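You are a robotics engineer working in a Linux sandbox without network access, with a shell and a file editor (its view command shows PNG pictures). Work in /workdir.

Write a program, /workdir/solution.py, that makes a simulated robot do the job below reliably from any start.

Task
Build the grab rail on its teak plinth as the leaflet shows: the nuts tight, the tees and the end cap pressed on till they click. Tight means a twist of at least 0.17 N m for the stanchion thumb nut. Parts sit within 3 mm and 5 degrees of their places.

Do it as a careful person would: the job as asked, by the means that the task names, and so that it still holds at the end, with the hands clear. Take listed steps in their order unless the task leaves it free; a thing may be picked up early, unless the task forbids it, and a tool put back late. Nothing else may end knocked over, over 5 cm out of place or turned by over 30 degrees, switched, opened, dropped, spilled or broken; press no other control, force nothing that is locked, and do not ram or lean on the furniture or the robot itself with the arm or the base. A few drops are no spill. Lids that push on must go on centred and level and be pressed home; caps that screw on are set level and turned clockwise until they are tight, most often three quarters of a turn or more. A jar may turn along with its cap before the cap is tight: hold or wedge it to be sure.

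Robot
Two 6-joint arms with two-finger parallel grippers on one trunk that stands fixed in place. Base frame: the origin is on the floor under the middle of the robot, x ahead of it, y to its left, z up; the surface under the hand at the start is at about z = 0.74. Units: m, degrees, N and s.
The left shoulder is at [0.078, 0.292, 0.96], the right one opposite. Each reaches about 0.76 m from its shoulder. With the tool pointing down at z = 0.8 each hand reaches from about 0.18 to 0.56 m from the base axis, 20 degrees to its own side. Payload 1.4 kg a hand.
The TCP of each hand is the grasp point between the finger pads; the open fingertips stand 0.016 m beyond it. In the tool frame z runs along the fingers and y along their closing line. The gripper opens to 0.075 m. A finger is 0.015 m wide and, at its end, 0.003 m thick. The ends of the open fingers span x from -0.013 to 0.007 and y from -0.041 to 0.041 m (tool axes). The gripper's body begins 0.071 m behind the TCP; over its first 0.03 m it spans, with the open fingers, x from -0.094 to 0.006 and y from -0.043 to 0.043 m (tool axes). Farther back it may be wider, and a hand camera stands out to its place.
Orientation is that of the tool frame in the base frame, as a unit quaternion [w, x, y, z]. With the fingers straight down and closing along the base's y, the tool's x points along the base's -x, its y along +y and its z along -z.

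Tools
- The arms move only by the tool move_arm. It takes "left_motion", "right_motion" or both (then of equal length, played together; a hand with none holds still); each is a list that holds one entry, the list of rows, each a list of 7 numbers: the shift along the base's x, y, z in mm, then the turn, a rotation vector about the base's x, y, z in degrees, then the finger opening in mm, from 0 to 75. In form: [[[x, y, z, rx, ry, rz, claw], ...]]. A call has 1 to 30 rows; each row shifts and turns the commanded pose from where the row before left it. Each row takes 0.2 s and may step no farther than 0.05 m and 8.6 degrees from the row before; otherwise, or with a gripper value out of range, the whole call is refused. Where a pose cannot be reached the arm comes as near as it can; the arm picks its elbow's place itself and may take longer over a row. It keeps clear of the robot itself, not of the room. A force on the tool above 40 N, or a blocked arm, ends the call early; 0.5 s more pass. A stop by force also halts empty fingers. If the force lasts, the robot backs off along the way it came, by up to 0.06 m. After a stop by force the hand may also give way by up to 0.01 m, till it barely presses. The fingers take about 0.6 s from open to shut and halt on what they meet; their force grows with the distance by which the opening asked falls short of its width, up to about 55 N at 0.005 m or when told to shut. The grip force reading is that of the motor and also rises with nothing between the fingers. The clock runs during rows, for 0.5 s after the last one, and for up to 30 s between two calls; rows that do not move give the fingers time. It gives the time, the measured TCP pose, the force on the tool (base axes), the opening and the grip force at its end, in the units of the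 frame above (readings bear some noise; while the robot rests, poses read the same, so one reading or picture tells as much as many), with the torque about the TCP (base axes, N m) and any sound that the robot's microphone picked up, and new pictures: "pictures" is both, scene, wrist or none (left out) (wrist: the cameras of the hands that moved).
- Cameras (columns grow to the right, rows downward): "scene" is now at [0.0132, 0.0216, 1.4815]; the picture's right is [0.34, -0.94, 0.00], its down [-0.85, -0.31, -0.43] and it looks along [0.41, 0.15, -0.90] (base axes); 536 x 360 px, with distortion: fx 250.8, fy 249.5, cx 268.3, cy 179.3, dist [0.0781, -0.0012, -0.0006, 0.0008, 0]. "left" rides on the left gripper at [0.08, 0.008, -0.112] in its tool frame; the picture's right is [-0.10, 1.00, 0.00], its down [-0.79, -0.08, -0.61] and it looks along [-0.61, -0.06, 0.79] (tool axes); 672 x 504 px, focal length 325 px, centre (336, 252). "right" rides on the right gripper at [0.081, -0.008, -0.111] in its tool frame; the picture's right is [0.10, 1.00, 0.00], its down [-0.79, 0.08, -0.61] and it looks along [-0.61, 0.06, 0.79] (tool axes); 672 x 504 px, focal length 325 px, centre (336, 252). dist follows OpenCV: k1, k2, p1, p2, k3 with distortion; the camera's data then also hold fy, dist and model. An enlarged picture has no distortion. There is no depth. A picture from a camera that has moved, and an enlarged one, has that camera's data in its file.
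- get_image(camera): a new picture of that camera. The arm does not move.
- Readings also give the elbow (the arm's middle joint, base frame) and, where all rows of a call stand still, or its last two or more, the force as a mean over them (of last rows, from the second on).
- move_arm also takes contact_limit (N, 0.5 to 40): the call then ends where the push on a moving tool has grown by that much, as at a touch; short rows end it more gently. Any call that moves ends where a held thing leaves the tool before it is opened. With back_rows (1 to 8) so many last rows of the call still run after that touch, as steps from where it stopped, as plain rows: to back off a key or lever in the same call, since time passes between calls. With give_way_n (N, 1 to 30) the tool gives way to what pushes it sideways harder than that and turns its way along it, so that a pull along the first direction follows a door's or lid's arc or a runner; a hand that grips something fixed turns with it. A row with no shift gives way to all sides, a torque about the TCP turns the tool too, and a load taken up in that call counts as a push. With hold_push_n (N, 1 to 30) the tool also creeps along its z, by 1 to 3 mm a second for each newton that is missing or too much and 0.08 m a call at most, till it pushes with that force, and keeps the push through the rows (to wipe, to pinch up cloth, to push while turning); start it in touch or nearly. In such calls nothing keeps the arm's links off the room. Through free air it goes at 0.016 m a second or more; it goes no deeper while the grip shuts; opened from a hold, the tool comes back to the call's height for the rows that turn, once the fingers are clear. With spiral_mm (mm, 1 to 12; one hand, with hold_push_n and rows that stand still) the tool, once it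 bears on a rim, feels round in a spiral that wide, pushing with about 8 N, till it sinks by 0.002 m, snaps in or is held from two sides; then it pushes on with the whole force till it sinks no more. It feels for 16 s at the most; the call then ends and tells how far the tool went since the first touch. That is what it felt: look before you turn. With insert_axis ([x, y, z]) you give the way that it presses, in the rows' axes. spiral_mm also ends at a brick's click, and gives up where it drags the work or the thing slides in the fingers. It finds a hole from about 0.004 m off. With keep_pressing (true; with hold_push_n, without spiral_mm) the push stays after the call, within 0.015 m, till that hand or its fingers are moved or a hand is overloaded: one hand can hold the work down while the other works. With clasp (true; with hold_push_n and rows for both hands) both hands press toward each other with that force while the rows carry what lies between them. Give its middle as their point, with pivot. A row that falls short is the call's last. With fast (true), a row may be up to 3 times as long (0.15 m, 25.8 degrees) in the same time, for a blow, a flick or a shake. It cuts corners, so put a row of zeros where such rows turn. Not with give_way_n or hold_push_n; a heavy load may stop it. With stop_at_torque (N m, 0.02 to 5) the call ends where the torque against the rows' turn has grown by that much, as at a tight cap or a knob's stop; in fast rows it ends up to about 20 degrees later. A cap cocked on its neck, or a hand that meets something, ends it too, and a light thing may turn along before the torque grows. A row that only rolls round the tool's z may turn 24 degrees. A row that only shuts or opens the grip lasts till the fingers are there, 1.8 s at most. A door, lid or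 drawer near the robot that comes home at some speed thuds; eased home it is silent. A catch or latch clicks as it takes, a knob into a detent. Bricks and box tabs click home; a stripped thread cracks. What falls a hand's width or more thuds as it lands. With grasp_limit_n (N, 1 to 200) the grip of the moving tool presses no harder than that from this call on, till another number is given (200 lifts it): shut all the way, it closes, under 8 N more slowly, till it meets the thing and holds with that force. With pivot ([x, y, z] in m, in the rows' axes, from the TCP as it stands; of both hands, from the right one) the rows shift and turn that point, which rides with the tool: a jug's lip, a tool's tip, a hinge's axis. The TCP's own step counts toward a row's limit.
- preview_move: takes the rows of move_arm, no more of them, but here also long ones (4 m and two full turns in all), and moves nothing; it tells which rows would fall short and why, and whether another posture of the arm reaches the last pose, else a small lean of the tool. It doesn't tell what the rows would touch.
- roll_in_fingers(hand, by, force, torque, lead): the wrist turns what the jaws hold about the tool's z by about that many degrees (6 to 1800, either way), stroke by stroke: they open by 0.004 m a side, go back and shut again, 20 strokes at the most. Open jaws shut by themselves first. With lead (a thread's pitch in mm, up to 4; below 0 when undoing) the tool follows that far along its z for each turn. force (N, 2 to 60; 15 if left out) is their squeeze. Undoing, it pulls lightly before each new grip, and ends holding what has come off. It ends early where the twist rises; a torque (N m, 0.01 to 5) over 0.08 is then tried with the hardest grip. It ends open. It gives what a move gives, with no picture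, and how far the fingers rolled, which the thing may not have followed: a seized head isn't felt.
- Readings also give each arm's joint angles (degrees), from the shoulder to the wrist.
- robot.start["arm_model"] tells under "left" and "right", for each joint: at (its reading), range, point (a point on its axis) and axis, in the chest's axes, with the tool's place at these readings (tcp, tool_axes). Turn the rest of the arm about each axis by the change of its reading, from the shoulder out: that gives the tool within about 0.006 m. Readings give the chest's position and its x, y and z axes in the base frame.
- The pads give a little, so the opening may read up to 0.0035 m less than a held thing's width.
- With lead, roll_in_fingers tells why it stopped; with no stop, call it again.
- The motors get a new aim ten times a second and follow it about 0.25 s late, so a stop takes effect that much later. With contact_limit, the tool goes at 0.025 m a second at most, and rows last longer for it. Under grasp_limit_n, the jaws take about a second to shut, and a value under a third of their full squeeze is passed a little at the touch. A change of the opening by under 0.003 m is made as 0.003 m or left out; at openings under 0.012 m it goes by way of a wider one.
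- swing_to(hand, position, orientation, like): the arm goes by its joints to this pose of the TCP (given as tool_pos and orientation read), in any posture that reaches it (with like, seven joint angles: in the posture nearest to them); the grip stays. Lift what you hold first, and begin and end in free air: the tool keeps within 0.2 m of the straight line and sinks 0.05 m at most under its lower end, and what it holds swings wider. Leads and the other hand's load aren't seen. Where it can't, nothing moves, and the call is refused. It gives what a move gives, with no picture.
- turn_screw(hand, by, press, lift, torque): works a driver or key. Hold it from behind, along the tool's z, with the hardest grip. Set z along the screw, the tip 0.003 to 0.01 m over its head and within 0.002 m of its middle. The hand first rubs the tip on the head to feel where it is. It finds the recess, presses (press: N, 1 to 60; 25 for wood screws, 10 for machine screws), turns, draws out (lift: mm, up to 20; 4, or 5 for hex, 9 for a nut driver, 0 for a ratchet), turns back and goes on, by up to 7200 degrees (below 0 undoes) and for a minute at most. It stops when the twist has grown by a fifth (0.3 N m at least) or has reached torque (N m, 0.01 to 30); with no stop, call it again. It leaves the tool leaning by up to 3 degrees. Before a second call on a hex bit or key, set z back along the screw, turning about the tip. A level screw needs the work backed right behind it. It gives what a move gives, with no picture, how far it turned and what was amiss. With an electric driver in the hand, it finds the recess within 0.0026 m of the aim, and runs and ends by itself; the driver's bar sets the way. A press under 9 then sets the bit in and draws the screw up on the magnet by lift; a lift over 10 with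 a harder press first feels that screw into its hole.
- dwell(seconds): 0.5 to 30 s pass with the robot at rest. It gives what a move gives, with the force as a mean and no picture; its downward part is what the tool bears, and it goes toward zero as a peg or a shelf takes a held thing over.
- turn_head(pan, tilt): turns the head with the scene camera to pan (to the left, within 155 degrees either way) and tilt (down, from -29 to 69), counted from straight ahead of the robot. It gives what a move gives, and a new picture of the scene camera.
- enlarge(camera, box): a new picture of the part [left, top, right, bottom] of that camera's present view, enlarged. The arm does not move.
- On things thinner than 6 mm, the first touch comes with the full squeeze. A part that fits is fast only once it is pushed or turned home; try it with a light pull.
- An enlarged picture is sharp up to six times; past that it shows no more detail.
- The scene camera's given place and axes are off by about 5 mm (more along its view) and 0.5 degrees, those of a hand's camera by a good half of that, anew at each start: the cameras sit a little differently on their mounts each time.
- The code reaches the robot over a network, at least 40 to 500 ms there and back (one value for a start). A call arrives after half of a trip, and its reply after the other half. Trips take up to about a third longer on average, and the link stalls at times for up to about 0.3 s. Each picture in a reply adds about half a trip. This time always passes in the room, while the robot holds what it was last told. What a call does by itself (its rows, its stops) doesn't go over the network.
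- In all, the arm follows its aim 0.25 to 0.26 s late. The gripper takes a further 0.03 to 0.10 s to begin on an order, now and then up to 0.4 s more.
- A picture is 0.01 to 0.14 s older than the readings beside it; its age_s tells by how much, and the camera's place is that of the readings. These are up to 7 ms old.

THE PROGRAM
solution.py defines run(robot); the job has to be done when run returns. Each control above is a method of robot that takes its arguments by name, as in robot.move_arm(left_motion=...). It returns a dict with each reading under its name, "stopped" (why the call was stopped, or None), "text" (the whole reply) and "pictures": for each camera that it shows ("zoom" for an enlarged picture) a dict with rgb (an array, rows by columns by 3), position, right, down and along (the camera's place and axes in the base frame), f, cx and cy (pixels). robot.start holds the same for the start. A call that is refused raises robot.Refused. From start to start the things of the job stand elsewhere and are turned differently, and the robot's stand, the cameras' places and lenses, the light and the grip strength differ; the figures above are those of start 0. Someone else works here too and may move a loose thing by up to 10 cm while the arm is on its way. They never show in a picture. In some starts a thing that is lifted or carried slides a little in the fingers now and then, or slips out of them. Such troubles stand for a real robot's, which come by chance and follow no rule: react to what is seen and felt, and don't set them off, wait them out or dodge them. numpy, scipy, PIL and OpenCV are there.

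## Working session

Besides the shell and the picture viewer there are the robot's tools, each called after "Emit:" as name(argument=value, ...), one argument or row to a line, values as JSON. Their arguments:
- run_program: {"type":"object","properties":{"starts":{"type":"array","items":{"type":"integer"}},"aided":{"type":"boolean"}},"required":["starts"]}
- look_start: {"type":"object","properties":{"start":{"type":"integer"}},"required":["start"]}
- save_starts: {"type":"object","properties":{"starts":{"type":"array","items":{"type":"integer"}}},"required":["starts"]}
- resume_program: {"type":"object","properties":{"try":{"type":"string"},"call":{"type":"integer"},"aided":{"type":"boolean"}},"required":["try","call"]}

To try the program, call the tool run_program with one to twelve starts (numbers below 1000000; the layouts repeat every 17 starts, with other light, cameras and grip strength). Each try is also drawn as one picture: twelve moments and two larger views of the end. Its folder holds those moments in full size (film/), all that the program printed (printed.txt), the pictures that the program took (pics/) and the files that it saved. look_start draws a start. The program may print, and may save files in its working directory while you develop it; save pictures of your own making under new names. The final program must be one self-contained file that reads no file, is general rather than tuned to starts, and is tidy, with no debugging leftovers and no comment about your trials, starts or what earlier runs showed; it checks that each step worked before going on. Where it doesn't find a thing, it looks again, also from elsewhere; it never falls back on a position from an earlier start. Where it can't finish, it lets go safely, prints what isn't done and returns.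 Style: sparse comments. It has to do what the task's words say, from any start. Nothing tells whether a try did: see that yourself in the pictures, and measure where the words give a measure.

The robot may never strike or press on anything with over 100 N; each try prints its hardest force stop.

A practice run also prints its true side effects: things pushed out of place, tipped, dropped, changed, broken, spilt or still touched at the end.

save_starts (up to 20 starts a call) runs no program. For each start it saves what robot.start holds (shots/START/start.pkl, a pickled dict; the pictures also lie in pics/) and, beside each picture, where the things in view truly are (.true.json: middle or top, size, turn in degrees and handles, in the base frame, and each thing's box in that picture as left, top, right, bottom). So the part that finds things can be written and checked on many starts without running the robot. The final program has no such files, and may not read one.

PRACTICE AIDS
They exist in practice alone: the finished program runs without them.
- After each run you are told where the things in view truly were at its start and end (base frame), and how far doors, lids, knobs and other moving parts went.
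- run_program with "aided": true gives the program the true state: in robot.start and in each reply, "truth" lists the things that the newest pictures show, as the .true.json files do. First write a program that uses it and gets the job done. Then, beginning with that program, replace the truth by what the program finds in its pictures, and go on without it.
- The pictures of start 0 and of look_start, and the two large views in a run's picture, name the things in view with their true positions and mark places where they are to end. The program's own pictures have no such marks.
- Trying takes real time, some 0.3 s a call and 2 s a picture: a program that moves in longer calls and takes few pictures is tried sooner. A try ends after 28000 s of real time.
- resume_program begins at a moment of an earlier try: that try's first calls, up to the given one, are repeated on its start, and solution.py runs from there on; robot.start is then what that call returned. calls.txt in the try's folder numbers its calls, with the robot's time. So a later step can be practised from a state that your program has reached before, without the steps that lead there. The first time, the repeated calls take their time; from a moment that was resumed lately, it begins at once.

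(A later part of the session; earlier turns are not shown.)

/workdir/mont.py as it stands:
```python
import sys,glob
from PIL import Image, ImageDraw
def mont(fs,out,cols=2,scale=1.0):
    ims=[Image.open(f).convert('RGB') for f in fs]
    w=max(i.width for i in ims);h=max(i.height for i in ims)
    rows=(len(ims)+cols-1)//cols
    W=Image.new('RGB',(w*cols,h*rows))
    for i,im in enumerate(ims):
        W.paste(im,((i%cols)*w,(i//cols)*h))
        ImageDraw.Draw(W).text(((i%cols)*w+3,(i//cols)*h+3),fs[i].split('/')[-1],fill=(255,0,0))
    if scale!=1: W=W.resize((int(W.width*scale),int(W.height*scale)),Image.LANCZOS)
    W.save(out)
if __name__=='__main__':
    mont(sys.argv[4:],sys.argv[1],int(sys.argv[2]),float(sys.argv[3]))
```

```bash
cd /workdir; awk -F'[][ ]' '$2>=656 && $2<=712' runs/052_start5/all.txt | grep -v "fit tube" | cut -c1-170; sed -n 660,690p runs/052_start5/calls.txt | cut -c1-120
```

```text
[656 1263s]    run 3 [ 2.4 -0.6  1.9] [ 5. -7. 59. -2. -8. -1.]
[656 1263s] pick again [ 2.4 -0.6  1.9] [ 4.3 -0.7  0.8]
[661 1274s]    fit plinth share 0.62 n 198 [ 3.  -1.6 -0.4] [-0.3  0.1 -0. ]
[661 1274s]    TRUTH left tube rel [ 1.9  3.4 -4.1] plinth [ 8.6 -2.3  2.6] yaw 90
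[662 1277s]    run 1 [ 1.1  1.  -1.7] [41. 79. 68. 30. 82. 23.]
[664 1279s]    fit plinth share 0.70 n 241 [ 3.2 -0.8  0.2] [-0.3  0.1 -0.1]
[664 1279s]    TRUTH left tube rel [ 2.   2.5 -4.2] plinth [ 8.6 -2.3  2.6] yaw 90
[666 1282s]    fit plinth share 0.77 n 301 [ 3.8 -0.6  0.7] [-0.3 -0.1  0.3]
[666 1282s]    fit share 0.59 n 24 [-1.2 -0.  -0. ] [-0.  -0.  -0.2]
[666 1282s]    fit share 0.66 n 29 [ 2.2 -0.   0. ] [-0.  -0.   0.7]
[666 1282s]    fit share 0.43 n 17 [-0.5 -0.  -0. ] [-0.   0.  -0.5]
[666 1282s]    fit share 0.61 n 25 [ 2.4 -0.   0. ] [-0.  -0.  -0.3]
[666 1282s]    fit share 0.53 n 23 [0.3 0.  0. ] [ 0.  -0.   0.1]
[666 1282s]    fit share 0.55 n 23 [-0.4 -0.  -0. ] [-0.   0.  -0.1]
[666 1282s]    fit share 0.64 n 29 [-4.  0. -0.] [ 0.  -0.  -0.4]
[666 1282s]    fit share 0.65 n 29 [-1.4 -0.  -0. ] [-0.  -0.   0.8]
[666 1282s]    fit share 0.45 n 22 [1. 0. 0.] [-0.   0.  -0.2]
[666 1282s]    fit share 0.46 n 21 [-0.3 -0.  -0. ] [-0. -0. -0.]
[666 1282s]    fit share 0.50 n 23 [ 0.2 -0.  -0. ] [-0.   0.   0.3]
[666 1282s]    fit share 0.53 n 22 [-0.5 -0.  -0. ] [-0.  -0.  -0.1]
[666 1282s]    fit share 0.53 n 23 [ 0.3 -0.  -0. ] [-0.  -0.  -0.3]
[666 1282s]    fit share 0.62 n 28 [ 0.1 -0.  -0. ] [-0.  -0.   0.2]
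[666 1282s]    fit share 0.42 n 20 [-0.4 -0.  -0. ] [-0. -0. -0.]
[666 1282s]    fit share 0.46 n 22 [-0.6 -0.  -0. ] [-0. -0. -0.]
[666 1282s]    fit share 0.51 n 23 [ 0. -0.  0.] [-0.   0.   0.9]
[666 1282s]    fit share 0.43 n 21 [ 0.7 -0.  -0. ] [-0.   0.  -0.3]
[666 1282s]    fit share 0.66 n 29 [ 0.2 -0.  -0. ] [-0.   0.   0.1]
[666 1282s]    TRUTH left tube rel [ 2.7  2.2 -4.9] plinth [ 8.6 -2.3  2.6] yaw 90
[667 1285s]    run 1 [ 2.2  2.4 -1. ] [49. 89. 97. 36. 69. 22.]
[668 1285s]    fit plinth share 0.80 n 314 [ 3.6 -0.8  1.1] [-0.4 -0.1  0.3]
[668 1285s]    fit share 0.64 n 29 [0.6 0.  0. ] [ 0.  -0.  -0.5]
[668 1285s]    fit share 0.42 n 19 [-1. -0. -0.] [-0.  -0.  -0.1]
[668 1285s]    fit share 0.71 n 28 [-1.7  0.  -0. ] [ 0.  -0.  -0.5]
[668 1285s]    fit share 0.59 n 25 [-2.7 -0.  -0. ] [-0.  -0.  -0.1]
[668 1285s]    fit share 0.56 n 25 [-0.6 -0.  -0. ] [-0.   0.   0.1]
[668 1285s]    fit share 0.59 n 22 [0.7 0.  0. ] [ 0.   0.  -0.4]
[668 1285s]    fit share 0.60 n 27 [-2.9 -0.  -0. ] [-0.   0.  -0.7]
[668 1285s]    fit share 0.59 n 26 [ 0. -0.  0.] [-0.   0.   1.1]
[668 1285s]    fit share 0.39 n 19 [1. 0. 0.] [ 0.   0.  -0.3]
[668 1285s]    fit share 0.42 n 20 [-1.2  0.   0. ] [ 0.  -0.  -0.9]
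[668 1285s]    fit share 0.53 n 25 [-1.1 -0.  -0. ] [-0.   0.  -0.1]
[668 1285s]    fit share 0.57 n 26 [-1.1  0.  -0. ] [ 0.  -0.   0.2]
[668 1285s]    fit share 0.75 n 35 [-1.4  0.  -0. ] [ 0.  -0.  -0.2]
[668 1285s]    fit share 0.57 n 27 [-1.3  0.  -0. ] [ 0.  -0.  -0.9]
[668 1285s]    fit share 0.61 n 32 [-1.2  0.  -0. ] [ 0.  -0.  -0.9]
[668 1285s]    fit share 0.47 n 23 [-0.6 -0.  -0. ] [-0.   0.  -0.2]
[668 1285s]    fit share 0.35 n 17 [1.8 0.  0. ] [0.  0.  0.4]
[668 1285s]    fit share 0.47 n 24 [0.7 0.  0. ] [ 0.  -0.  -0.6]
[668 1285s]    fit share 0.73 n 34 [-0.1  0.   0. ] [0.  0.  0.1]
[668 1285s]    TRUTH left tube rel [-1.3  3.1 -1.4] plinth [ 8.6 -2.3  2.6] yaw 91
[668 1285s] line_up 0 [-2.2  8.4  3.9 -2.2  8.4  3.4] [ 0.7 -0.1  0. ]
[669 1288s]    run 2 [-0.3 -0.9 -1. ] [-10.  21.  16.  28.  -1.  -8.]
[670 1288s]    fit plinth share 0.78 n 306 [ 3.6 -0.7  1.1] [-0.4 -0.1  0.3]
[670 1288s]    fit share 0.57 n 23 [-1.7 -0.  -0. ] [-0.  -0.  -0.1]
[670 1288s]    fit share 0.52 n 23 [-0.8  0.  -0. ] [-0.   0.  -0.2]
[670 1288s]    fit share 0.54 n 19 [2. 0. 0.] [ 0.   0.  -0.2]
[670 1288s]    fit share 0.57 n 23 [ 1.4 -0.   0. ] [ 0.   0.  -0.3]
[670 1288s]    fit share 0.55 n 22 [2.7 0.  0. ] [ 0.  -0.   0.2]
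[670 1288s]    fit share 0.52 n 22 [-1.  0.  0.] [ 0.  -0.  -0.8]
[670 1288s]    fit share 0.58 n 21 [1.8 0.  0. ] [-0.   0.   1.1]
[670 1288s]    fit share 0.58 n 25 [-1.4 -0.  -0. ] [-0. -0. -0.]
[670 1288s]    fit share 0.64 n 23 [-1.1 -0.  -0. ] [-0.  -0.  -0.7]
[670 1288s]    fit share 0.65 n 29 [-0.2 -0.  -0. ] [-0.  -0.  -0.2]
[670 1288s]    fit share 0.53 n 23 [1.7 0.  0. ] [-0.   0.   1.2]
[670 1288s]    fit share 0.57 n 27 [0.9 0.  0. ] [ 0.   0.  -0.5]
[670 1288s]    fit share 0.56 n 26 [2.8 0.  0. ] [ 0.   0.  -0.5]
[670 1288s]    fit share 0.48 n 20 [1.5 0.  0. ] [ 0. -0. -0.]
[670 1288s]    fit share 0.39 n 18 [0.8 0.  0. ] [ 0.  -0.  -0.4]
[670 1288s]    fit share 0.51 n 21 [ 0.1 -0.  -0. ] [-0.  -0.   0.7]
[670 1288s]    fit share 0.51 n 23 [-0.8 -0.  -0. ] [-0.  -0.   0.1]
[670 1288s]    fit share 0.54 n 23 [-0.1 -0.  -0. ] [-0.  -0.   0.3]
[670 1288s]    fit share 0.65 n 29 [-0.1 -0.  -0. ] [-0. -0. -0.]
[670 1288s]    TRUTH left tube rel [-1.5  3.6 -0.7] plinth [ 8.6 -2.3  2.6] yaw 91
[670 1288s] line_up 1 [-0.7  5.1 -0.3 -0.6  5.1 -0.5] [ 0.3 -0.3  0.2]
[671 1291s] shove 372 379.0 [ 1.9  6.9  2.1  1.  -0.   0.5] [ 3.2  4.6 -2.2] [-3.  -1.4 -0.9]
[673 1299s] shove 368 378.4 [-0.2 10.4  1.5  1.5 -0.1  1.3] [ 3.   5.4 -2.2] [-2.4 -1.8 -0.7]
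[675 1303s]    run 1 [ 2.5  1.8 -0.6] [ 42.  84. 101.  37.  77.  33.]
[677 1305s]    fit plinth share 0.66 n 230 [0.9 0.6 0.4] [-0.3  0.1  0. ]
[677 1305s]    TRUTH left tube rel [-2.   3.  -0.6] plinth [ 8.6 -2.3  2.6] yaw 91
[679 1308s]    fit plinth share 0.66 n 244 [ 2.7  0.8 -0.2] [-0.2  0.1 -1. ]
[679 1308s]    fit share 0.67 n 24 [2.9 0.  0. ] [0.  0.  1.2]
[679 1308s]    fit share 0.49 n 19 [-0.4 -0.  -0. ] [-0.  -0.   0.5]
[679 1308s]    fit share 0.67 n 25 [-0.3 -0.  -0. ] [ 0.   0.  -0.4]
[679 1308s]    fit share 0.49 n 20 [0.6 0.  0. ] [ 0.   0.  -0.2]
[679 1308s]    fit share 0.51 n 22 [-1.4 -0.  -0. ] [-0.   0.  -0.6]
[679 1308s]    fit share 0.72 n 28 [ 3.5 -0.   0. ] [-0.   0.  -0.4]
[679 1308s]    fit share 0.54 n 20 [-1. -0. -0.] [-0.  -0.   0.5]
[679 1308s]    fit share 0.25 n 10 [0.1 0.  0. ] [0.  0.  0.3]
[679 1308s]    fit share 0.61 n 23 [-4.1 -0.  -0. ] [-0.   0.  -0.3]
[679 1308s]    fit share 0.40 n 17 [-0.1  0.   0. ] [0.  0.  0.2]
[679 1308s]    fit share 0.39 n 18 [-0.1 -0.  -0. ] [-0.  -0.   0.6]
[679 1308s]    fit share 0.59 n 28 [1.2 0.  0. ] [ 0.   0.  -0.1]
[679 1308s]    fit share 0.50 n 23 [1.6 0.  0. ] [ 0.  0. -0.]
[679 1308s]    fit share 0.51 n 23 [-0.6 -0.  -0. ] [ 0.   0.  -0.5]
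[679 1308s]    fit share 0.31 n 14 [-1.1  0.  -0. ] [ 0.  -0.  -0.6]
[679 1308s]    fit share 0.47 n 23 [0.7 0.  0. ] [-0.   0.   0.4]
[679 1308s]    fit share 0.43 n 20 [ 0.6 -0.  -0. ] [-0.  -0.  -0.5]
[679 1308s]    fit share 0.63 n 30 [-2.1  0.  -0. ] [0.  0.  0.1]
[679 1308s]    fit share 0.67 n 25 [0.2 0.  0. ] [ 0.   0.  -0.1]
[679 1308s]    TRUTH left tube rel [-1.7  3.1 -0.8] plinth [ 8.6 -2.3  2.6] yaw 91
[680 1311s]    run 1 [2.  1.1 0. ] [38. 64. 87. 42. 84. 40.]
[681 1311s]    fit plinth share 0.65 n 241 [ 2.7  1.2 -0.2] [-0.2  0.1 -0.8]
[681 1311s]    fit share 0.75 n 27 [0.4 0.  0. ] [-0.   0.   0.3]
[681 1311s]    fit share 0.37 n 16 [-0.4 -0.  -0. ] [-0.   0.  -0.1]
[681 1311s]    fit share 0.76 n 29 [-2.3  0.   0. ] [ 0.  -0.  -0.5]
[681 1311s]    fit share 0.51 n 20 [-1.5 -0.  -0. ] [-0.   0.  -0.9]
[681 1311s]    fit share 0.57 n 23 [ 0.5 -0.   0. ] [-0.  -0.   0.4]
[681 1311s]    fit share 0.74 n 28 [0.8 0.  0. ] [ 0.   0.  -0.7]
[681 1311s]    fit share 0.59 n 23 [-3.4  0.  -0. ] [ 0.  -0.  -0.6]
[681 1311s]    fit share 0.49 n 20 [-0.1 -0.  -0. ] [-0.  -0.   0.6]
[681 1311s]    fit share 0.35 n 13 [-1.1 -0.  -0. ] [-0.  -0.   0.2]
[681 1311s]    fit share 0.42 n 17 [-0.6  0.   0. ] [0. 0. 0.]
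[681 1311s]    fit share 0.40 n 19 [-1.2 -0.  -0. ] [-0.  -0.  -0.2]
[681 1311s]    fit share 0.36 n 14 [ 0.5 -0.   0. ] [ 0.  -0.  -0.8]
[681 1311s]    fit share 0.65 n 29 [-1.9 -0.  -0. ] [-0.  0. -0.]
[681 1311s]    fit share 0.58 n 24 [-0.5  0.  -0. ] [-0.   0.   0.2]
[681 1311s]    fit share 0.49 n 21 [-0.2  0.   0. ] [ 0.  -0.   0.2]
[681 1311s]    fit share 0.45 n 20 [-1.2 -0.  -0. ] [-0.  -0.  -0.2]
[681 1311s]    fit share 0.42 n 19 [1.3 0.  0. ] [ 0.  -0.   0.4]
[681 1311s]    fit share 0.43 n 18 [-0.1  0.   0. ] [-0.   0.   0.2]
[681 1311s]    fit share 0.80 n 28 [-0.6 -0.  -0. ] [-0.  -0.  -0.8]
[681 1311s]    TRUTH left tube rel [-1.8  2.6 -0.3] plinth [ 8.6 -2.3  2.6] yaw 90
[681 1311s] line_up 0 [2.1 7.1 0.9 1.9 7.1 0.8] [ 0.2  0.1 -0.3]
[682 1315s]    run 2 [ 1.  -0.2 -0.9] [ -4.  45.  48.  32.   7. -16.]
[683 1315s]    fit plinth share 0.71 n 245 [ 4.6 -1.   1.1] [-0.5 -0.1  0.4]
[683 1315s]    fit share 0.44 n 14 [2. 0. 0.] [0.  0.  0.4]
[683 1315s]    fit share 0.61 n 24 [-1.3  0.  -0. ] [-0.   0.   0.2]
[683 1315s]    fit share 0.56 n 20 [-1.1 -0.  -0. ] [-0.   0.  -0.8]
[683 1315s]    fit share 0.58 n 25 [-0.8 -0.  -0. ] [ 0.   0.  -1.1]
[683 1315s]    fit share 0.61 n 24 [2.5 0.  0. ] [ 0.  -0.   0.1]
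[683 1315s]    fit share 0.50 n 20 [2.3 0.  0. ] [ 0.   0.  -0.5]
[683 1315s]    fit share 0.59 n 26 [-1.2 -0.  -0. ] [ 0.  -0.  -0.9]
[683 1315s]    fit share 0.51 n 22 [1.5 0.  0. ] [-0.  -0.   0.7]
[683 1315s]    fit share 0.39 n 14 [ 0.1 -0.  -0. ] [-0. -0. -0.]
[683 1315s]    fit share 0.51 n 21 [0.4 0.  0. ] [ 0.   0.  -0.1]
[683 1315s]    fit share 0.64 n 27 [ 0.4 -0.  -0. ] [-0.   0.  -0.3]
[683 1315s]    fit share 0.43 n 18 [ 0.1 -0.  -0. ] [-0.  -0.  -0.7]
[683 1315s]    fit share 0.42 n 19 [ 0.7 -0.   0. ] [-0.   0.  -0.4]
[683 1315s]    fit share 0.43 n 18 [1.7 0.  0. ] [ 0.  -0.  -0.8]
[683 1315s]    fit share 0.42 n 19 [ 1.5 -0.   0. ] [ 0.   0.  -0.3]
[683 1315s]    fit share 0.47 n 18 [-0.7  0.  -0. ] [ 0.   0.  -0.2]
[683 1315s]    fit share 0.51 n 22 [-0.1 -0.  -0. ] [-0.  -0.   0.6]
[683 1315s]    fit share 0.42 n 18 [ 1. -0.  0.] [0.  0.  0.1]
[683 1315s]    TRUTH left tube rel [ 2.6  3.1 -3.6] plinth [ 8.6 -2.3  2.6] yaw 90
[683 1315s] line_up 1 [ 0.5  5.9  0.3  1.7  5.9 -0.9] [ 1.7 -0.2  1.8]
[684 1318s]    run 3 [ 0.1 -0.4 -0.3] [ -2.   7.   2.   1.   8. -14.]
[685 1318s]    fit plinth share 0.75 n 259 [ 4.4 -1.2  1.4] [-0.5 -0.1  0.4]
[685 1318s]    fit share 0.65 n 29 [1.3 0.  0. ] [ 0.  -0.  -0.2]
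[685 1318s]    fit share 0.62 n 29 [-0.6  0.   0. ] [0.  0.  0.4]
[685 1318s]    fit share 0.57 n 24 [-1.9 -0.  -0. ] [ 0.  -0.  -0.8]
[685 1318s]    fit share 0.50 n 21 [-0.5  0.  -0. ] [ 0.  -0.  -0.4]
[685 1318s]    fit share 0.57 n 26 [2. 0. 0.] [0.  0.  0.1]
[685 1318s]    fit share 0.58 n 25 [ 1.8 -0.   0. ] [ 0.  -0.  -0.9]
[685 1318s]    fit share 0.65 n 29 [-2.3  0.  -0. ] [ 0.  -0.  -0.1]
[685 1318s]    fit share 0.59 n 26 [0.7 0.  0. ] [-0.   0.   1.3]
[685 1318s]    fit share 0.32 n 16 [0.9 0.  0. ] [ 0.  -0.  -0.3]
[685 1318s]    fit share 0.41 n 19 [0. 0. 0.] [ 0.  -0.  -0.5]
[685 1318s]    fit share 0.62 n 28 [-1.2  0.   0. ] [0.  0.  0.2]
[685 1318s]    fit share 0.42 n 17 [-1.1 -0.  -0. ] [-0. -0.  0.]
[685 1318s]    fit share 0.64 n 31 [-0.7 -0.  -0. ] [-0.   0.  -0.4]
[685 1318s]    fit share 0.63 n 29 [2.4 0.  0. ] [ 0.  -0.   0.2]
[685 1318s]    fit share 0.54 n 23 [ 0.3 -0.  -0. ] [ 0.  -0.  -0.8]
[685 1318s]    fit share 0.51 n 24 [-0.3 -0.  -0. ] [-0.   0.  -0.1]
[685 1318s]    fit share 0.45 n 21 [-0.6 -0.  -0. ] [-0.  0.  1.]
[685 1318s]    fit share 0.42 n 20 [0.7 0.  0. ] [ 0.  -0.  -0.4]
[685 1318s]    TRUTH left tube rel [ 2.6  3.1 -3.6] plinth [ 8.6 -2.3  2.6] yaw 92
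[685 1318s] line_up 2 [ 0.3  5.6  0.   0.5  5.6 -0.3] [ 0.4 -0.   0.3]
[686 1320s] shove 372 377.2 [-0.9  5.2  1.4  0.7 -0.   0.5] [ 2.7  3.5 -1.2] [-2.3 -3.3  0. ]
[688 1328s] shove 368 369.0 [ 0.1  1.  -1.5 -0.1  0.   0.2] [ 3.9  2.4 -3.8] [-2.5 -2.6 -0.6]
[689 1329s] shove 360 360.4 [-0.7  0.4 -1.2  0.1 -0.   0.1] [ 2.8  1.2 -2.6] [-2.5 -2.4 -0.8]
[690 1331s] shove 352 353.0 [-0.4  1.  -1.   0.1 -0.   0.1] [ 2.9  1.6 -2.8] [-2.5 -3.  -0.3]
[692 1334s]    fit grip share 0.95 n 96 [ 1.3 -0.  -0.9] [-0.1  0.1  0.2]
[692 1334s]    fit grip share 0.95 n 96 [ 0.3 -0.  -0.9] [-0.1  0.1 -1.6]
[692 1334s]    fit grip share 0.09 n 9 [-0.5  1.  -0.1] [-0.   0.   1.5]
[694 1336s]    fit grip share 0.95 n 95 [-0.1  0.2 -0.5] [-0.1  0.2 -0. ]
[694 1336s]    fit grip share 0.95 n 95 [ 0.9  0.2 -0.5] [-0.1  0.2  1.8]
[694 1336s]    fit grip share 0.95 n 95 [ 0.9 -0.8 -0.5] [-0.1  0.2 -0. ]
[695 1339s]    run 1 [ 0.6 -1.8 -0.6] [26. -6. -7. -7.  1. 37.]
[696 1339s]    fit grip share 0.96 n 111 [ 0.3 -0.2 -0.1] [-0.1  0.1 -0. ]
[696 1339s]    fit grip share 0.96 n 111 [-0.7 -0.2 -0.1] [-0.1  0.1 -1.9]
[696 1339s]    fit grip share 0.96 n 111 [ 0.3 -0.2 -0.1] [-0.1  0.1 -0. ]
[697 1342s] pick grip [-1.6  2.5  1.1] [ 0.4 -0.3  0.9] [ 30.2  38.7 105.5  32.8  91.2  -2.5]
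[698 1344s]    run 2 [-1.8  1.   0.6] [-19.  30. -39. -15.  15. -28.]
[698 1344s] pick again [-1.8  1.   0.6] [ 1.1 -0.3  2. ]
[702 1366s]    fit plinth share 0.75 n 279 [0.  0.7 1.6] [-0.3  0.4  0.6]
[702 1366s]    fit grip share 0.88 n 59 [-0.1  0.1  0.6] [-0.  -0.3  0.1]
[702 1366s]    TRUTH right grip rel [ 1.   0.8 -3.8] plinth [ 8.6 -0.4  4.1] yaw 91
[703 1369s]    run 1 [-1.4 -0.4 -5.6] [  1. -43. -10.  17.  56.  -1.]
[704 1369s]    fit plinth share 0.72 n 265 [ 1.6 -0.7  1.8] [ 0.   0.2 -0.1]
[704 1369s]    fit grip share 0.85 n 58 [-0.1  0.1  0.3] [ 0.   0.4 -0.1]
[704 1369s]    TRUTH right grip rel [ 1.1  1.1 -4.1] plinth [ 9.9 -1.3  4.1] yaw 91
[704 1369s] line_up 0 [-1.7  2.1 32.4 -2.6  2.1 30.1] [ 0.9 -0.7 -0.3]
[705 1372s]    run 2 [-0.3 -0.9 -0.5] [ 4. -6. 13. 40. 14. -2.]
[706 1372s]    fit plinth share 0.72 n 267 [ 1.  -0.1  1.5] [-0.   0.2 -0.1]
[706 1372s]    fit grip share 0.87 n 58 [-0.   0.1  0.2] [-0.   0.4 -0. ]
[706 1372s]    TRUTH right grip rel [ 1.6  1.1 -4.3] plinth [ 9.7 -1.   3.9] yaw 90
[706 1372s] line_up 1 [ 0.1  0.2 37.5  0.8  0.2 36.4] [ 0.4 -0.2  0.3]
[708 1374s]    fit plinth share 0.76 n 290 [-0.2  1.1  0.9] [0.1 0.1 0.1]
[708 1374s]    fit grip share 0.87 n 46 [-0.2 -0.   0.1] [-0.  -0.1  0. ]
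[708 1374s]    TRUTH right grip rel [ 1.9  0.9 -4.3] plinth [8.9 0.1 3.4] yaw 90
[709 1377s]    run 3 [-0.6  0.1  2.3] [ -3.  20.  23.  47.  13. -24.]
[710 1377s]    fit plinth share 0.77 n 290 [0.6 0.  0.9] [0. 0. 0.]
[710 1377s]    fit grip share 0.89 n 47 [-0.1  0.  -0. ] [-0. -0.  0.]
[710 1377s]    TRUTH right grip rel [ 1.5  1.1 -4. ] plinth [ 9.5 -0.8  3.3] yaw 91
[710 1377s] grip [-0.8  2.1  2.9 -0.5  2.1  3.8] [2.7 3.9 1.6]
[711 1379s]    run 4 [ 0.4 -1.4  0.2] [ 13.  17. -19.  13.  18.  15.]
[712 1379s]    fit plinth share 0.76 n 301 [0.6 0.5 0.8] [-0. -0.  0.]
[712 1379s]    fit grip share 0.86 n 43 [ 0.1 -0.   0. ] [-0. -0.  0.]
[712 1379s]    TRUTH right grip rel [ 2.1  1.4 -4.3] plinth [ 9.5 -0.3  3.3] yaw 91
[712 1379s] grip [ 1.2 -0.5  1.   1.2 -0.5  1. ] [-1.1 -3.   0.6]
660 1274.1 s move_arm
661 1274.2 s get_image
662 1277.4 s move_arm
663 1278.7 s move_arm
664 1278.8 s get_image
665 1281.8 s move_arm
666 1281.9 s get_image
667 1285.2 s move_arm
668 1285.3 s get_image
669 1288.5 s move_arm
670 1288.6 s get_image
671 1291.3 s move_arm
672 1297.5 s move_arm
673 1299.1 s move_arm
674 1300.7 s move_arm
675 1302.9 s move_arm
676 1305.0 s move_arm
677 1305.1 s get_image
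678 1307.9 s move_arm
679 1308.0 s get_image
680 1311.3 s move_arm
681 1311.3 s get_image
682 1314.6 s move_arm
683 1314.7 s get_image
684 1317.9 s move_arm
685 1318.0 s get_image
686 1320.5 s move_arm
687 1326.8 s move_arm
688 1328.0 s move_arm
689 1329.4 s move_arm
690 1330.8 s move_arm
```

```bash
cd /workdir; ls runs/052_start5/fits | sed -n '/066/,/069/p' | head -20; python3 mont.py pics/m.png 2 1 runs/052_start5/fits/0664.jpg runs/052_start5/fits/0670.jpg runs/052_start5/fits/0677.jpg runs/052_start5/fits/0685.jpg
```

```text
0066.jpg
0073.jpg
0075.jpg
0077.jpg
0081.jpg
0083.jpg
0085.jpg
0087.jpg
0093.jpg
0095.jpg
0097.jpg
0099.jpg
0101.jpg
0105.jpg
0108.jpg
0110.jpg
0112.jpg
0118.jpg
0120.jpg
0122.jpg
```

View /workdir/pics/m.png

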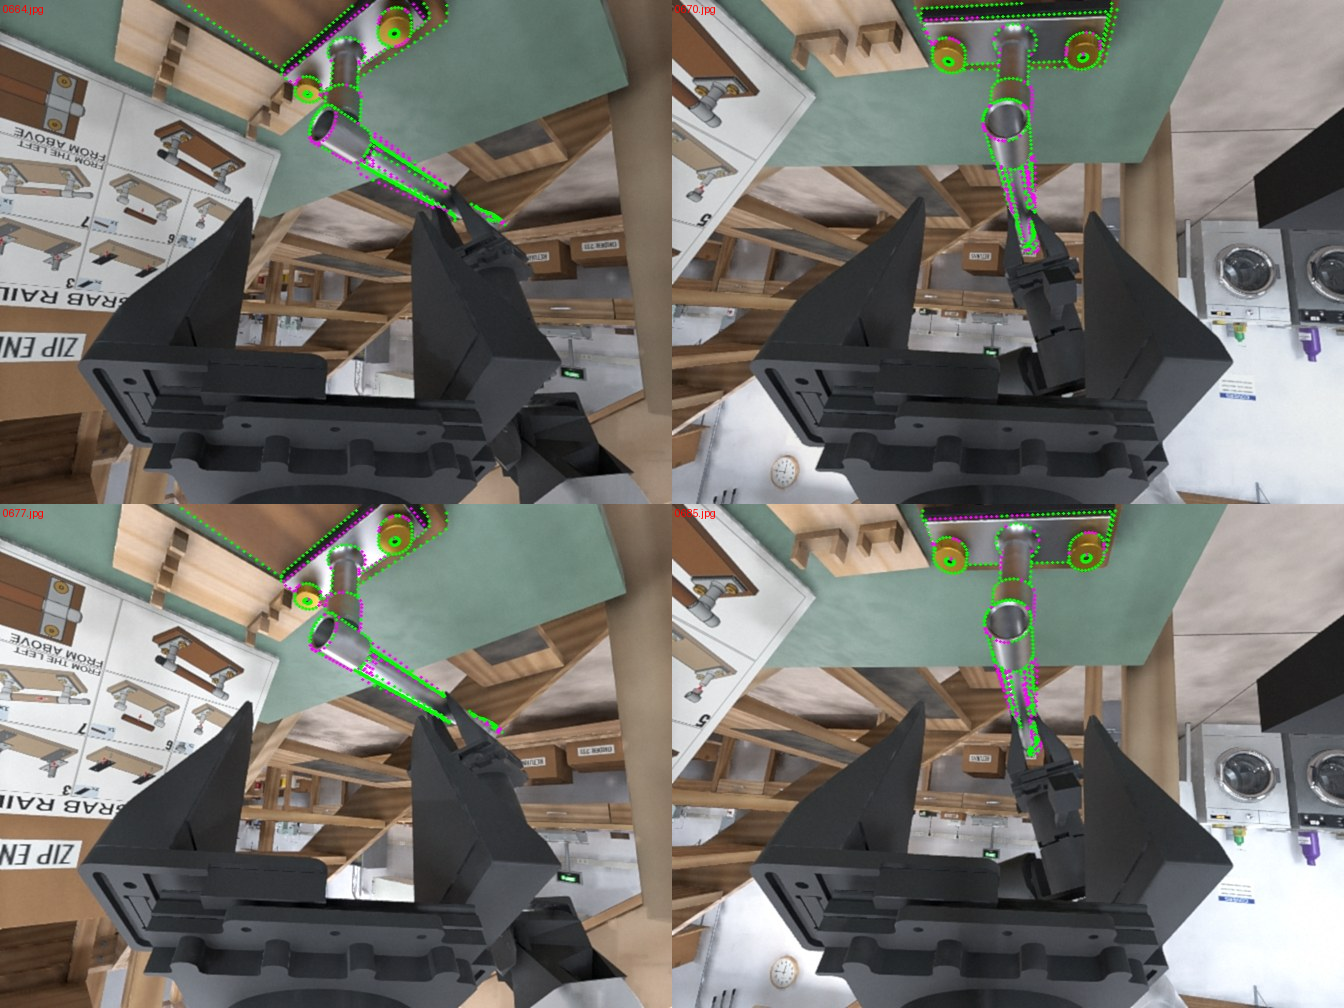

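```bash
cd /workdir; cp -r src bak/src_8; cat src/c_vision.py; cat dev/off.py; cat dev/z3.py
```

```text
# ---------------------------------------------------------------- pictures

class View:
    """A picture without distortion, and its camera's pose."""

    def __init__(self, picture):
        self.rgb = np.asarray(picture['rgb'], np.float32)
        self.f, self.centre = picture['f'], np.array([picture['cx'], picture['cy']], float)
        axes = np.array([picture['right'], picture['down'], picture['along']], float).T
        self.pose = pose(picture['position'], Rotation.from_matrix(axes).as_matrix())
        self.size = np.array(self.rgb.shape[1::-1])

    def project(self, P):
        return P[..., :2] / np.maximum(P[..., 2:], 1e-3) * self.f + self.centre

    def inside(self, uv, margin):
        return np.all((uv >= margin) & (uv <= self.size - 1 - margin), axis=-1)

    def sample(self, uv):
        uv = uv.astype(np.float32)
        return cv2.remap(self.rgb, uv[..., 0], uv[..., 1], cv2.INTER_LINEAR, borderMode=cv2.BORDER_REPLICATE)


def overhead(views, low, high, height):
    """What cameras in one place see of a level plane, as one picture from above with a pixel per mm."""
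    x, y = np.meshgrid(np.arange(low[0], high[0], MM), np.arange(high[1], low[1], -MM))
    P = np.stack([x, y, np.full(x.shape, height)], -1)
    rgb, best = np.zeros(P.shape, np.float32), np.full(x.shape, -np.inf)
    for view in views:
        uv = view.project(apply(inv(view.pose), P))
        inset = np.minimum(uv, view.size - 1 - uv).min(-1)
        rgb[inset > best] = view.sample(uv)[inset > best]
        best = np.maximum(best, inset)
    eye = views[0].pose[:3, 3]
    top = View(dict(rgb=rgb, position=eye, right=EX, down=-EY, along=-EZ, f=(eye[2] - height) / MM,
                    cx=(eye[0] - low[0]) / MM, cy=(high[1] - eye[1]) / MM))
    top.places, top.valid = P, best > 0
    return top


def may_hide(front, front_radius, back, back_radius):
    along = np.clip(front @ back / (back @ back), 0, 1)
    return norm(front - along * back) < front_radius + along * back_radius + 5 * MM


def outline(shape, T, view, blockers, spacing):
    """Visible edge points of a shape posed at T in the camera: places, image normals, looks."""
    eye = inv(T)[:3, 3]
    chains = []
    for solid in shape.solids:
        P = apply(T, solid.points)
        if solid.look and P[:, 2].min() > 5 * MM:
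            hull = cv2.convexHull(view.project(P).astype(np.float32), returnPoints=False)[:, 0]
            chains.append((solid.points[hull], solid.look, solid))
    for points, normal, look in shape.rims:
        if normal @ (eye - points[0]) > 0.25 * norm(eye - points[0]) and apply(T, points)[:, 2].min() > 5 * MM:
            chains.append((points, look, None))
    sight = apply(T, shape.middle)
    blockers = [(other, B, margin) for other, B, margin in blockers if may_hide(apply(B, other.middle), other.radius, sight, shape.radius)]
    places, normals, looks = [np.zeros((0, 3))], [np.zeros((0, 2))], []
    for points, look, owner in chains:
        points = np.vstack([points, points[:1]])
        P = apply(T, points)
        uv = view.project(P)
        step = np.diff(uv, axis=0)
        length = np.hypot(*step.T) + 1e-9
        run = np.r_[0, np.cumsum(length)]
        at = np.arange(spacing / 2, run[-1], min(spacing, run[-1] / 24))
        i = np.searchsorted(run, at) - 1
        s = (at - run[i]) / length[i]
        s = s / P[i + 1, 2] / (s / P[i + 1, 2] + (1 - s) / P[i, 2])
        place = points[i] + s[:, None] * (points[i + 1] - points[i])
        side = np.sign(np.sum(uv[:-1, 0] * uv[1:, 1] - uv[1:, 0] * uv[:-1, 1]))
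        normal = side * np.c_[step[i, 1], -step[i, 0]] / length[i, None]
        seen = view.inside(view.project(apply(T, place)), 3)
        place, normal = place[seen], normal[seen]
        seen = np.ones(len(place), bool)
        for other in shape.solids:
            if other is not owner:
                seen &= ~other.hides(eye, place, 0.3 * MM if owner else -0.3 * MM)
        for other, B, margin in blockers:
            to_other = inv(B) @ T
            for solid in other.solids:
                seen &= ~solid.hides(apply(to_other, eye), apply(to_other, place), margin)
        places.append(place[seen])
        normals.append(normal[seen])
        looks += [look] * int(seen.sum())
    return np.vstack(places), np.vstack(normals), np.array(looks)


def edge_strength(colours, step, look):
    """How much a step in colour, from inside outward, looks like an edge with this look."""
    red, green, blue = np.moveaxis(step / (colours + 12), -1, 0)
    if look == 'warm':
        return 1.6 * (green - red)
    if look == 'gold':
        return blue - 0.6 * red - 0.4 * green
    if look == 'stud':
        return red - blue
    if look == 'dark':
        return step[..., 1] / 90
    return np.sqrt(np.mean(step ** 2, -1) / (0.5 * colours.mean(-1) + 80) ** 2 + 4 * (red - green) ** 2)


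def search(top, shape, poses, reach, blockers=()):
    """Slides a shape's outline over an overhead picture; gives (score, shifted pose) for each pose."""
    reach, play = round(reach / MM), 2 + 2 * (shape.radius > 0.1)
    colours = cv2.GaussianBlur(top.rgb, (0, 0), 0.8)
    dy, dx = np.gradient(colours, axis=(0, 1))
    to_camera = inv(top.pose)
    blockers = [(other, to_camera @ B, margin) for other, B, margin in blockers]

    @functools.cache
    def response(look, direction):
        c, s = math.cos(direction * math.pi / 8), math.sin(direction * math.pi / 8)
        strength = edge_strength(colours, c * dx + s * dy, look) - 0.8 * np.abs(edge_strength(colours, c * dy - s * dx, look))
        strength = np.tanh(np.maximum(strength, 0) / 0.05).astype(np.float32) * top.valid
        return np.pad(cv2.blur(cv2.dilate(strength, np.ones((play, play))), (2, 2), anchor=(0, 0)), reach)

    found = []
    for T in poses:
        P, normals, looks = outline(shape, to_camera @ T, top, blockers, 3 + shape.radius / (25 * MM))
        uv = np.round(top.project(apply(to_camera @ T, P))).astype(int)
        directions = np.round(np.arctan2(normals[:, 1], normals[:, 0]) * 8 / math.pi).astype(int)
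        score = np.zeros((2 * reach + 1,) * 2, np.float32)
        for (u, v), look, direction in zip(uv, looks, directions):
            score += response(look, direction % (8 if look == 'any' else 16))[v:v + 2 * reach + 1, u:u + 2 * reach + 1]
        v, u = np.unravel_index(score.argmax(), score.shape)
        found.append((score[v, u] / (len(uv) + 5), shift((u - reach) * MM, (reach - v) * MM) @ T))
    return sorted(found, key=lambda item: -item[0])


def slide(view, shape, poses, reach, blockers):
    middle = apply(poses[0], shape.middle)
    half = 1.3 * shape.radius + reach + 8 * MM
    return search(overhead([view], middle - half, middle + half, middle[2]), shape, poses, reach, blockers)


def find_edges(view, uv, normals, looks, reach):
    """Distance along each normal to the best edge within reach, and its weight."""
    pitch = max(1.0, reach / 14)
    along = np.arange(-math.ceil(reach / pitch) - 3, math.ceil(reach / pitch) + 4) * pitch
    lines = uv[:, None] + along[None, :, None] * normals[:, None]
    across = normals[:, None, ::-1] * (1, -1) * pitch
    colours = sum(view.sample(lines + k * across) for k in (-2, -1, 0, 1, 2)) / 5
    colours = cv2.GaussianBlur(colours, (5, 1), 0.8)
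    strength = np.zeros(colours.shape[:2])
    for look in set(looks):
        strength[looks == look] = edge_strength(colours[looks == look], np.gradient(colours[looks == look], axis=1), look)
    middle = strength[:, 1:-1]
    peak = (middle >= strength[:, :-2]) & (middle > strength[:, 2:]) & (np.abs(along[1:-1]) <= reach + 0.5)
    score = np.where(peak, np.sqrt(np.maximum(middle, 0)), 0) * np.exp(-0.5 * (along[1:-1] / reach) ** 2)
    best, rows = score.argmax(1) + 1, np.arange(len(uv))
    a, b, c = (strength[rows, best + k] for k in (-1, 0, 1))
    offset = along[best] + pitch * np.clip(0.5 * (a - c) / np.minimum(a - 2 * b + c, -1e-9), -0.5, 0.5)
    return offset, np.clip(b / 0.04 - 0.25, 0, 1) * (score.max(1) > 0)


class Fit:
    """Shifts and turns a frame, within given spreads, until its shapes' outlines lie on a picture's edges.

    parts: (shape, pose in the frame). blockers: (shape, pose, margin) of what may hide them."""

    def __init__(self, view, frame, parts, spread, reaches, blockers=()):
        self.view, self.first, self.parts, self.spread = view, inv(view.pose) @ frame, parts, np.asarray(spread, float)
        self.blockers = [(shape, inv(view.pose) @ T, margin) for shape, T, margin in blockers]
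        self.x = np.zeros(6)
        for reach in reaches:
            self.match(reach * MM)
            self.solve()
        self.seen = self.first @ twist(self.x)
        self.pose = view.pose @ self.seen

    def match(self, reach):
        frame, found = self.first @ twist(self.x), []
        for k, (shape, T) in enumerate(self.parts):
            others = [(other, frame @ B, -0.5 * MM) for i, (other, B) in enumerate(self.parts) if i != k]
            P, normals, looks = outline(shape, frame @ T, self.view, self.blockers + others, 3 + shape.radius / (35 * MM))
            found.append((apply(T, P), normals, looks))
        self.points, self.normals, looks = (np.concatenate(item) for item in zip(*found))
        self.target, self.weight, self.scale = np.zeros(0), np.zeros(0), 1.0
        if len(looks):
            seen = apply(frame, self.points)
            pixels = max(2.2, reach * self.view.f / np.median(seen[:, 2]))
            uv = self.view.project(seen)
            offset, self.weight = find_edges(self.view, uv, self.normals, looks, pixels)
            self.target, self.scale = np.sum(uv * self.normals, 1) + offset, max(0.6, pixels / 4)

    def errors(self, x):
        return np.sum(self.view.project(apply(self.first @ twist(x), self.points)) * self.normals, 1) - self.target

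    def solve(self):
        error = self.errors(self.x)
        J = np.array([(self.errors(self.x + d) - error) / 1e-3 for d in np.diag(self.spread * 1e-3)]).T
        step = np.zeros(6)
        for loose in (3, 2, 1.4, 1, 1, 1):
            # Neighbouring edge points err together, so each counts as a part of one measurement.
            w = 0.25 * self.weight / (1 + ((error + J @ step) / (self.scale * loose)) ** 2) ** 2 / self.scale ** 2
            H = J.T @ (J * w[:, None]) + np.eye(6)
            step = -np.linalg.solve(H, J.T @ (w * error) + self.x / self.spread)
        self.x = self.x + step * self.spread
        self.covariance = np.linalg.inv(H) * np.outer(self.spread, self.spread)
        self.count = float(np.sum(self.weight * (np.abs(error + J @ step) < 2 * self.scale)))
        self.share = self.count / (len(error) + 5)
# offline world from a saved start
exec(open('/workdir/dev/v.py').read())
sys.path.insert(0,'/workdir/dev'); from lay import things as lay_things
_h=open('/workdir/dev/harness.py').read(); exec(_h[_h.index('NAMES='):_h.index('class Spy')])
def note(*a): pass
def lag_log(*a): pass
class Dummy:
    def __init__(s,st): s.start=st
def offline(s):
    st=pickle.load(open(f'/workdir/shots/{s}/start.pkl','rb')); h=Hands(Dummy(st))
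    T={}
    for k in (s,s+17):
        for t in lay_things(k): T[t['name'],tuple(np.round(t['centre'],2))]=t
    h.world.things=[Thing(NAMES[t['name']],truth_pose(t)) for t in T.values() if t['name'] in NAMES]
    for t in T.values():
        if t['name'].startswith(('teal','blue')):
            c=np.array(t['centre'])[:2]-(.085*t['name'].startswith('blue'),0); h.world.corner=c-(.07,-.813)
            h.world.clutter=[Shape([Solid(box((c[0]/MM-35,c[0]/MM+205),(c[1]/MM-88,c[1]/MM+88),(740,778)))])]
    if not h.world.all('rest'): h.world.things.append(Thing('rest',h.world.all('grip')[0].pose@shift(-.029,0,-.029)))
    if not h.world.all('leaflet'): h.world.things.append(Thing('leaflet',h.world.all('rest')[0].pose@shift(.2,.04,0)))
    for a in h.arms: a.q=PARK.copy(); a.aim=PARK.copy(); a.width=75
    return h
def mount(h,names):
    for name,z in (('pad',23),('stanchion',31),('tee',RAIL_HEIGHT)):
        if name in names:
            h.world.things=[t for t in h.world.things if t.name!=name]
            for side in SIDES:
                t=Thing(name,FLAT); t.seat=shift(0,side*.1,z*MM); h.world.things.append(t)
    h.world.settle()
def load(path):
    class U(pickle.Unpickler):
        def persistent_load(s,k): return KINDS[k[6:]] if k.startswith('KINDS:') else globals()[k]
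    return U(open('/workdir/runs/'+path,'rb')).load()[1]
def built(s,names=('pad','stanchion','tee')):
    h=offline(s); h.__class__=Job; w=h.world
    if w.plinth.pose[0,3]<.29:
        dx=min(.298,w.all('rest')[0].pose[0,3]-.052-.072+.03)-w.plinth.pose[0,3]; w.plinth.pose=pose((w.plinth.pose[0,3]+dx,w.plinth.pose[1,3],TABLE))
        for n in('rest','tube','grip'): w.all(n)[0].pose[0,3]+=.02
    w.all('leaflet')[0].pose=pose((w.corner[0]+.47,w.plinth.pose[1,3]+.0,TABLE))
    w.things=[t for t in w.things if t.name!='nut']
    mount(h,names); return h
def replay(h,run,pic):
    """Puts the arm where a saved picture was taken; gives its view."""
    j=json.load(open(f'/workdir/runs/{run}/pics/{pic}.json')); j['rgb']=np.array(Image.open(f'/workdir/runs/{run}/pics/{pic}.png').convert('RGB')); v=View(j)
    a=h.left if 'left' in pic else h.right; c=a.calibration; a.calibration=c*0; a.q=a.solve(v.pose@inv(a.mount)); a.calibration=c; a.motion=np.zeros(6); v.pose=a.camera(); return a,v
def pic_of(run,call):
    calls=[l.split() for l in open(f'/workdir/runs/{run}/calls.txt')]; calls=[int(c[0]) for c in calls if len(c)>3 and c[3] in('get_image','enlarge','turn_head')]
    files=sorted((f.split('/')[-1][:-4] for f in glob.glob(f'/workdir/runs/{run}/pics/*.png')),key=lambda f:int(f.split('_')[0]))
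    return files[len(files)-len(calls)+calls.index(call)]
def view_of(run,call):
    pic=pic_of(run,call); j=json.load(open(f'/workdir/runs/{run}/pics/{pic}.json')); j['rgb']=np.array(Image.open(f'/workdir/runs/{run}/pics/{pic}.png').convert('RGB')); return View(j)
def crop(v,box,s,fits=()):
    im=cv2.resize(v.rgb.astype(np.uint8)[box[1]:box[3],box[0]:box[2]],None,fx=s,fy=s,interpolation=cv2.INTER_CUBIC)
    for fit in fits:
        uv=v.project(apply(fit.seen,fit.points)); e=fit.errors(fit.x)
        for p,ee,ww in zip(uv,e,fit.weight):
            cv2.circle(im,tuple((((p-box[:2]+.5)*s-.5)*16).astype(int)),28,(0,255,0) if ww>.3 and abs(ee)<2*fit.scale else (255,0,255),-1,cv2.LINE_AA,4)
    return im
__name__='x'
exec(open('/workdir/dev/z1.py').read())
run=sys.argv[1]; ims=[]
for n in map(int,sys.argv[2:]):
    h,arm,T,v,z,t,P=zload(run,n); thing=h.target; thing.kind=KINDS[thing.name]; thing.shape=thing.kind.shape; thing.pose=T
    if thing is not arm.load: h.sight.loose(v,thing,22*MM,180); T=thing.pose
    bl=h.sight.blockers([thing]); fr=level_frame(T,thing.shape)
    f=Fit(z,fr,[(thing.shape,inv(fr)@T)],spread(4,4,2,3),(3,1.5,.8,.4),bl)
    T2=f.pose@inv(fr)@T
    print(n,'share %.2f'%f.share,'z',(T2[2,3]-TABLE)/MM,f.x/UNITS,np.sqrt(np.diag(f.covariance))/UNITS,(apply(T2,thing.shape.middle)-t['centre'])/MM)
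    c=z.project(apply(inv(z.pose)@T2,thing.shape.middle)).astype(int); R=int(z.f*thing.shape.radius/norm(T2[:3,3]-z.pose[:3,3])*1.1)
    c=np.clip(c,R,z.size-R)
    ims.append(crop(z,np.array([c[0]-R,c[1]-R,c[0]+R,c[1]+R]),330/R,[f]))
sheet(ims,3)
```

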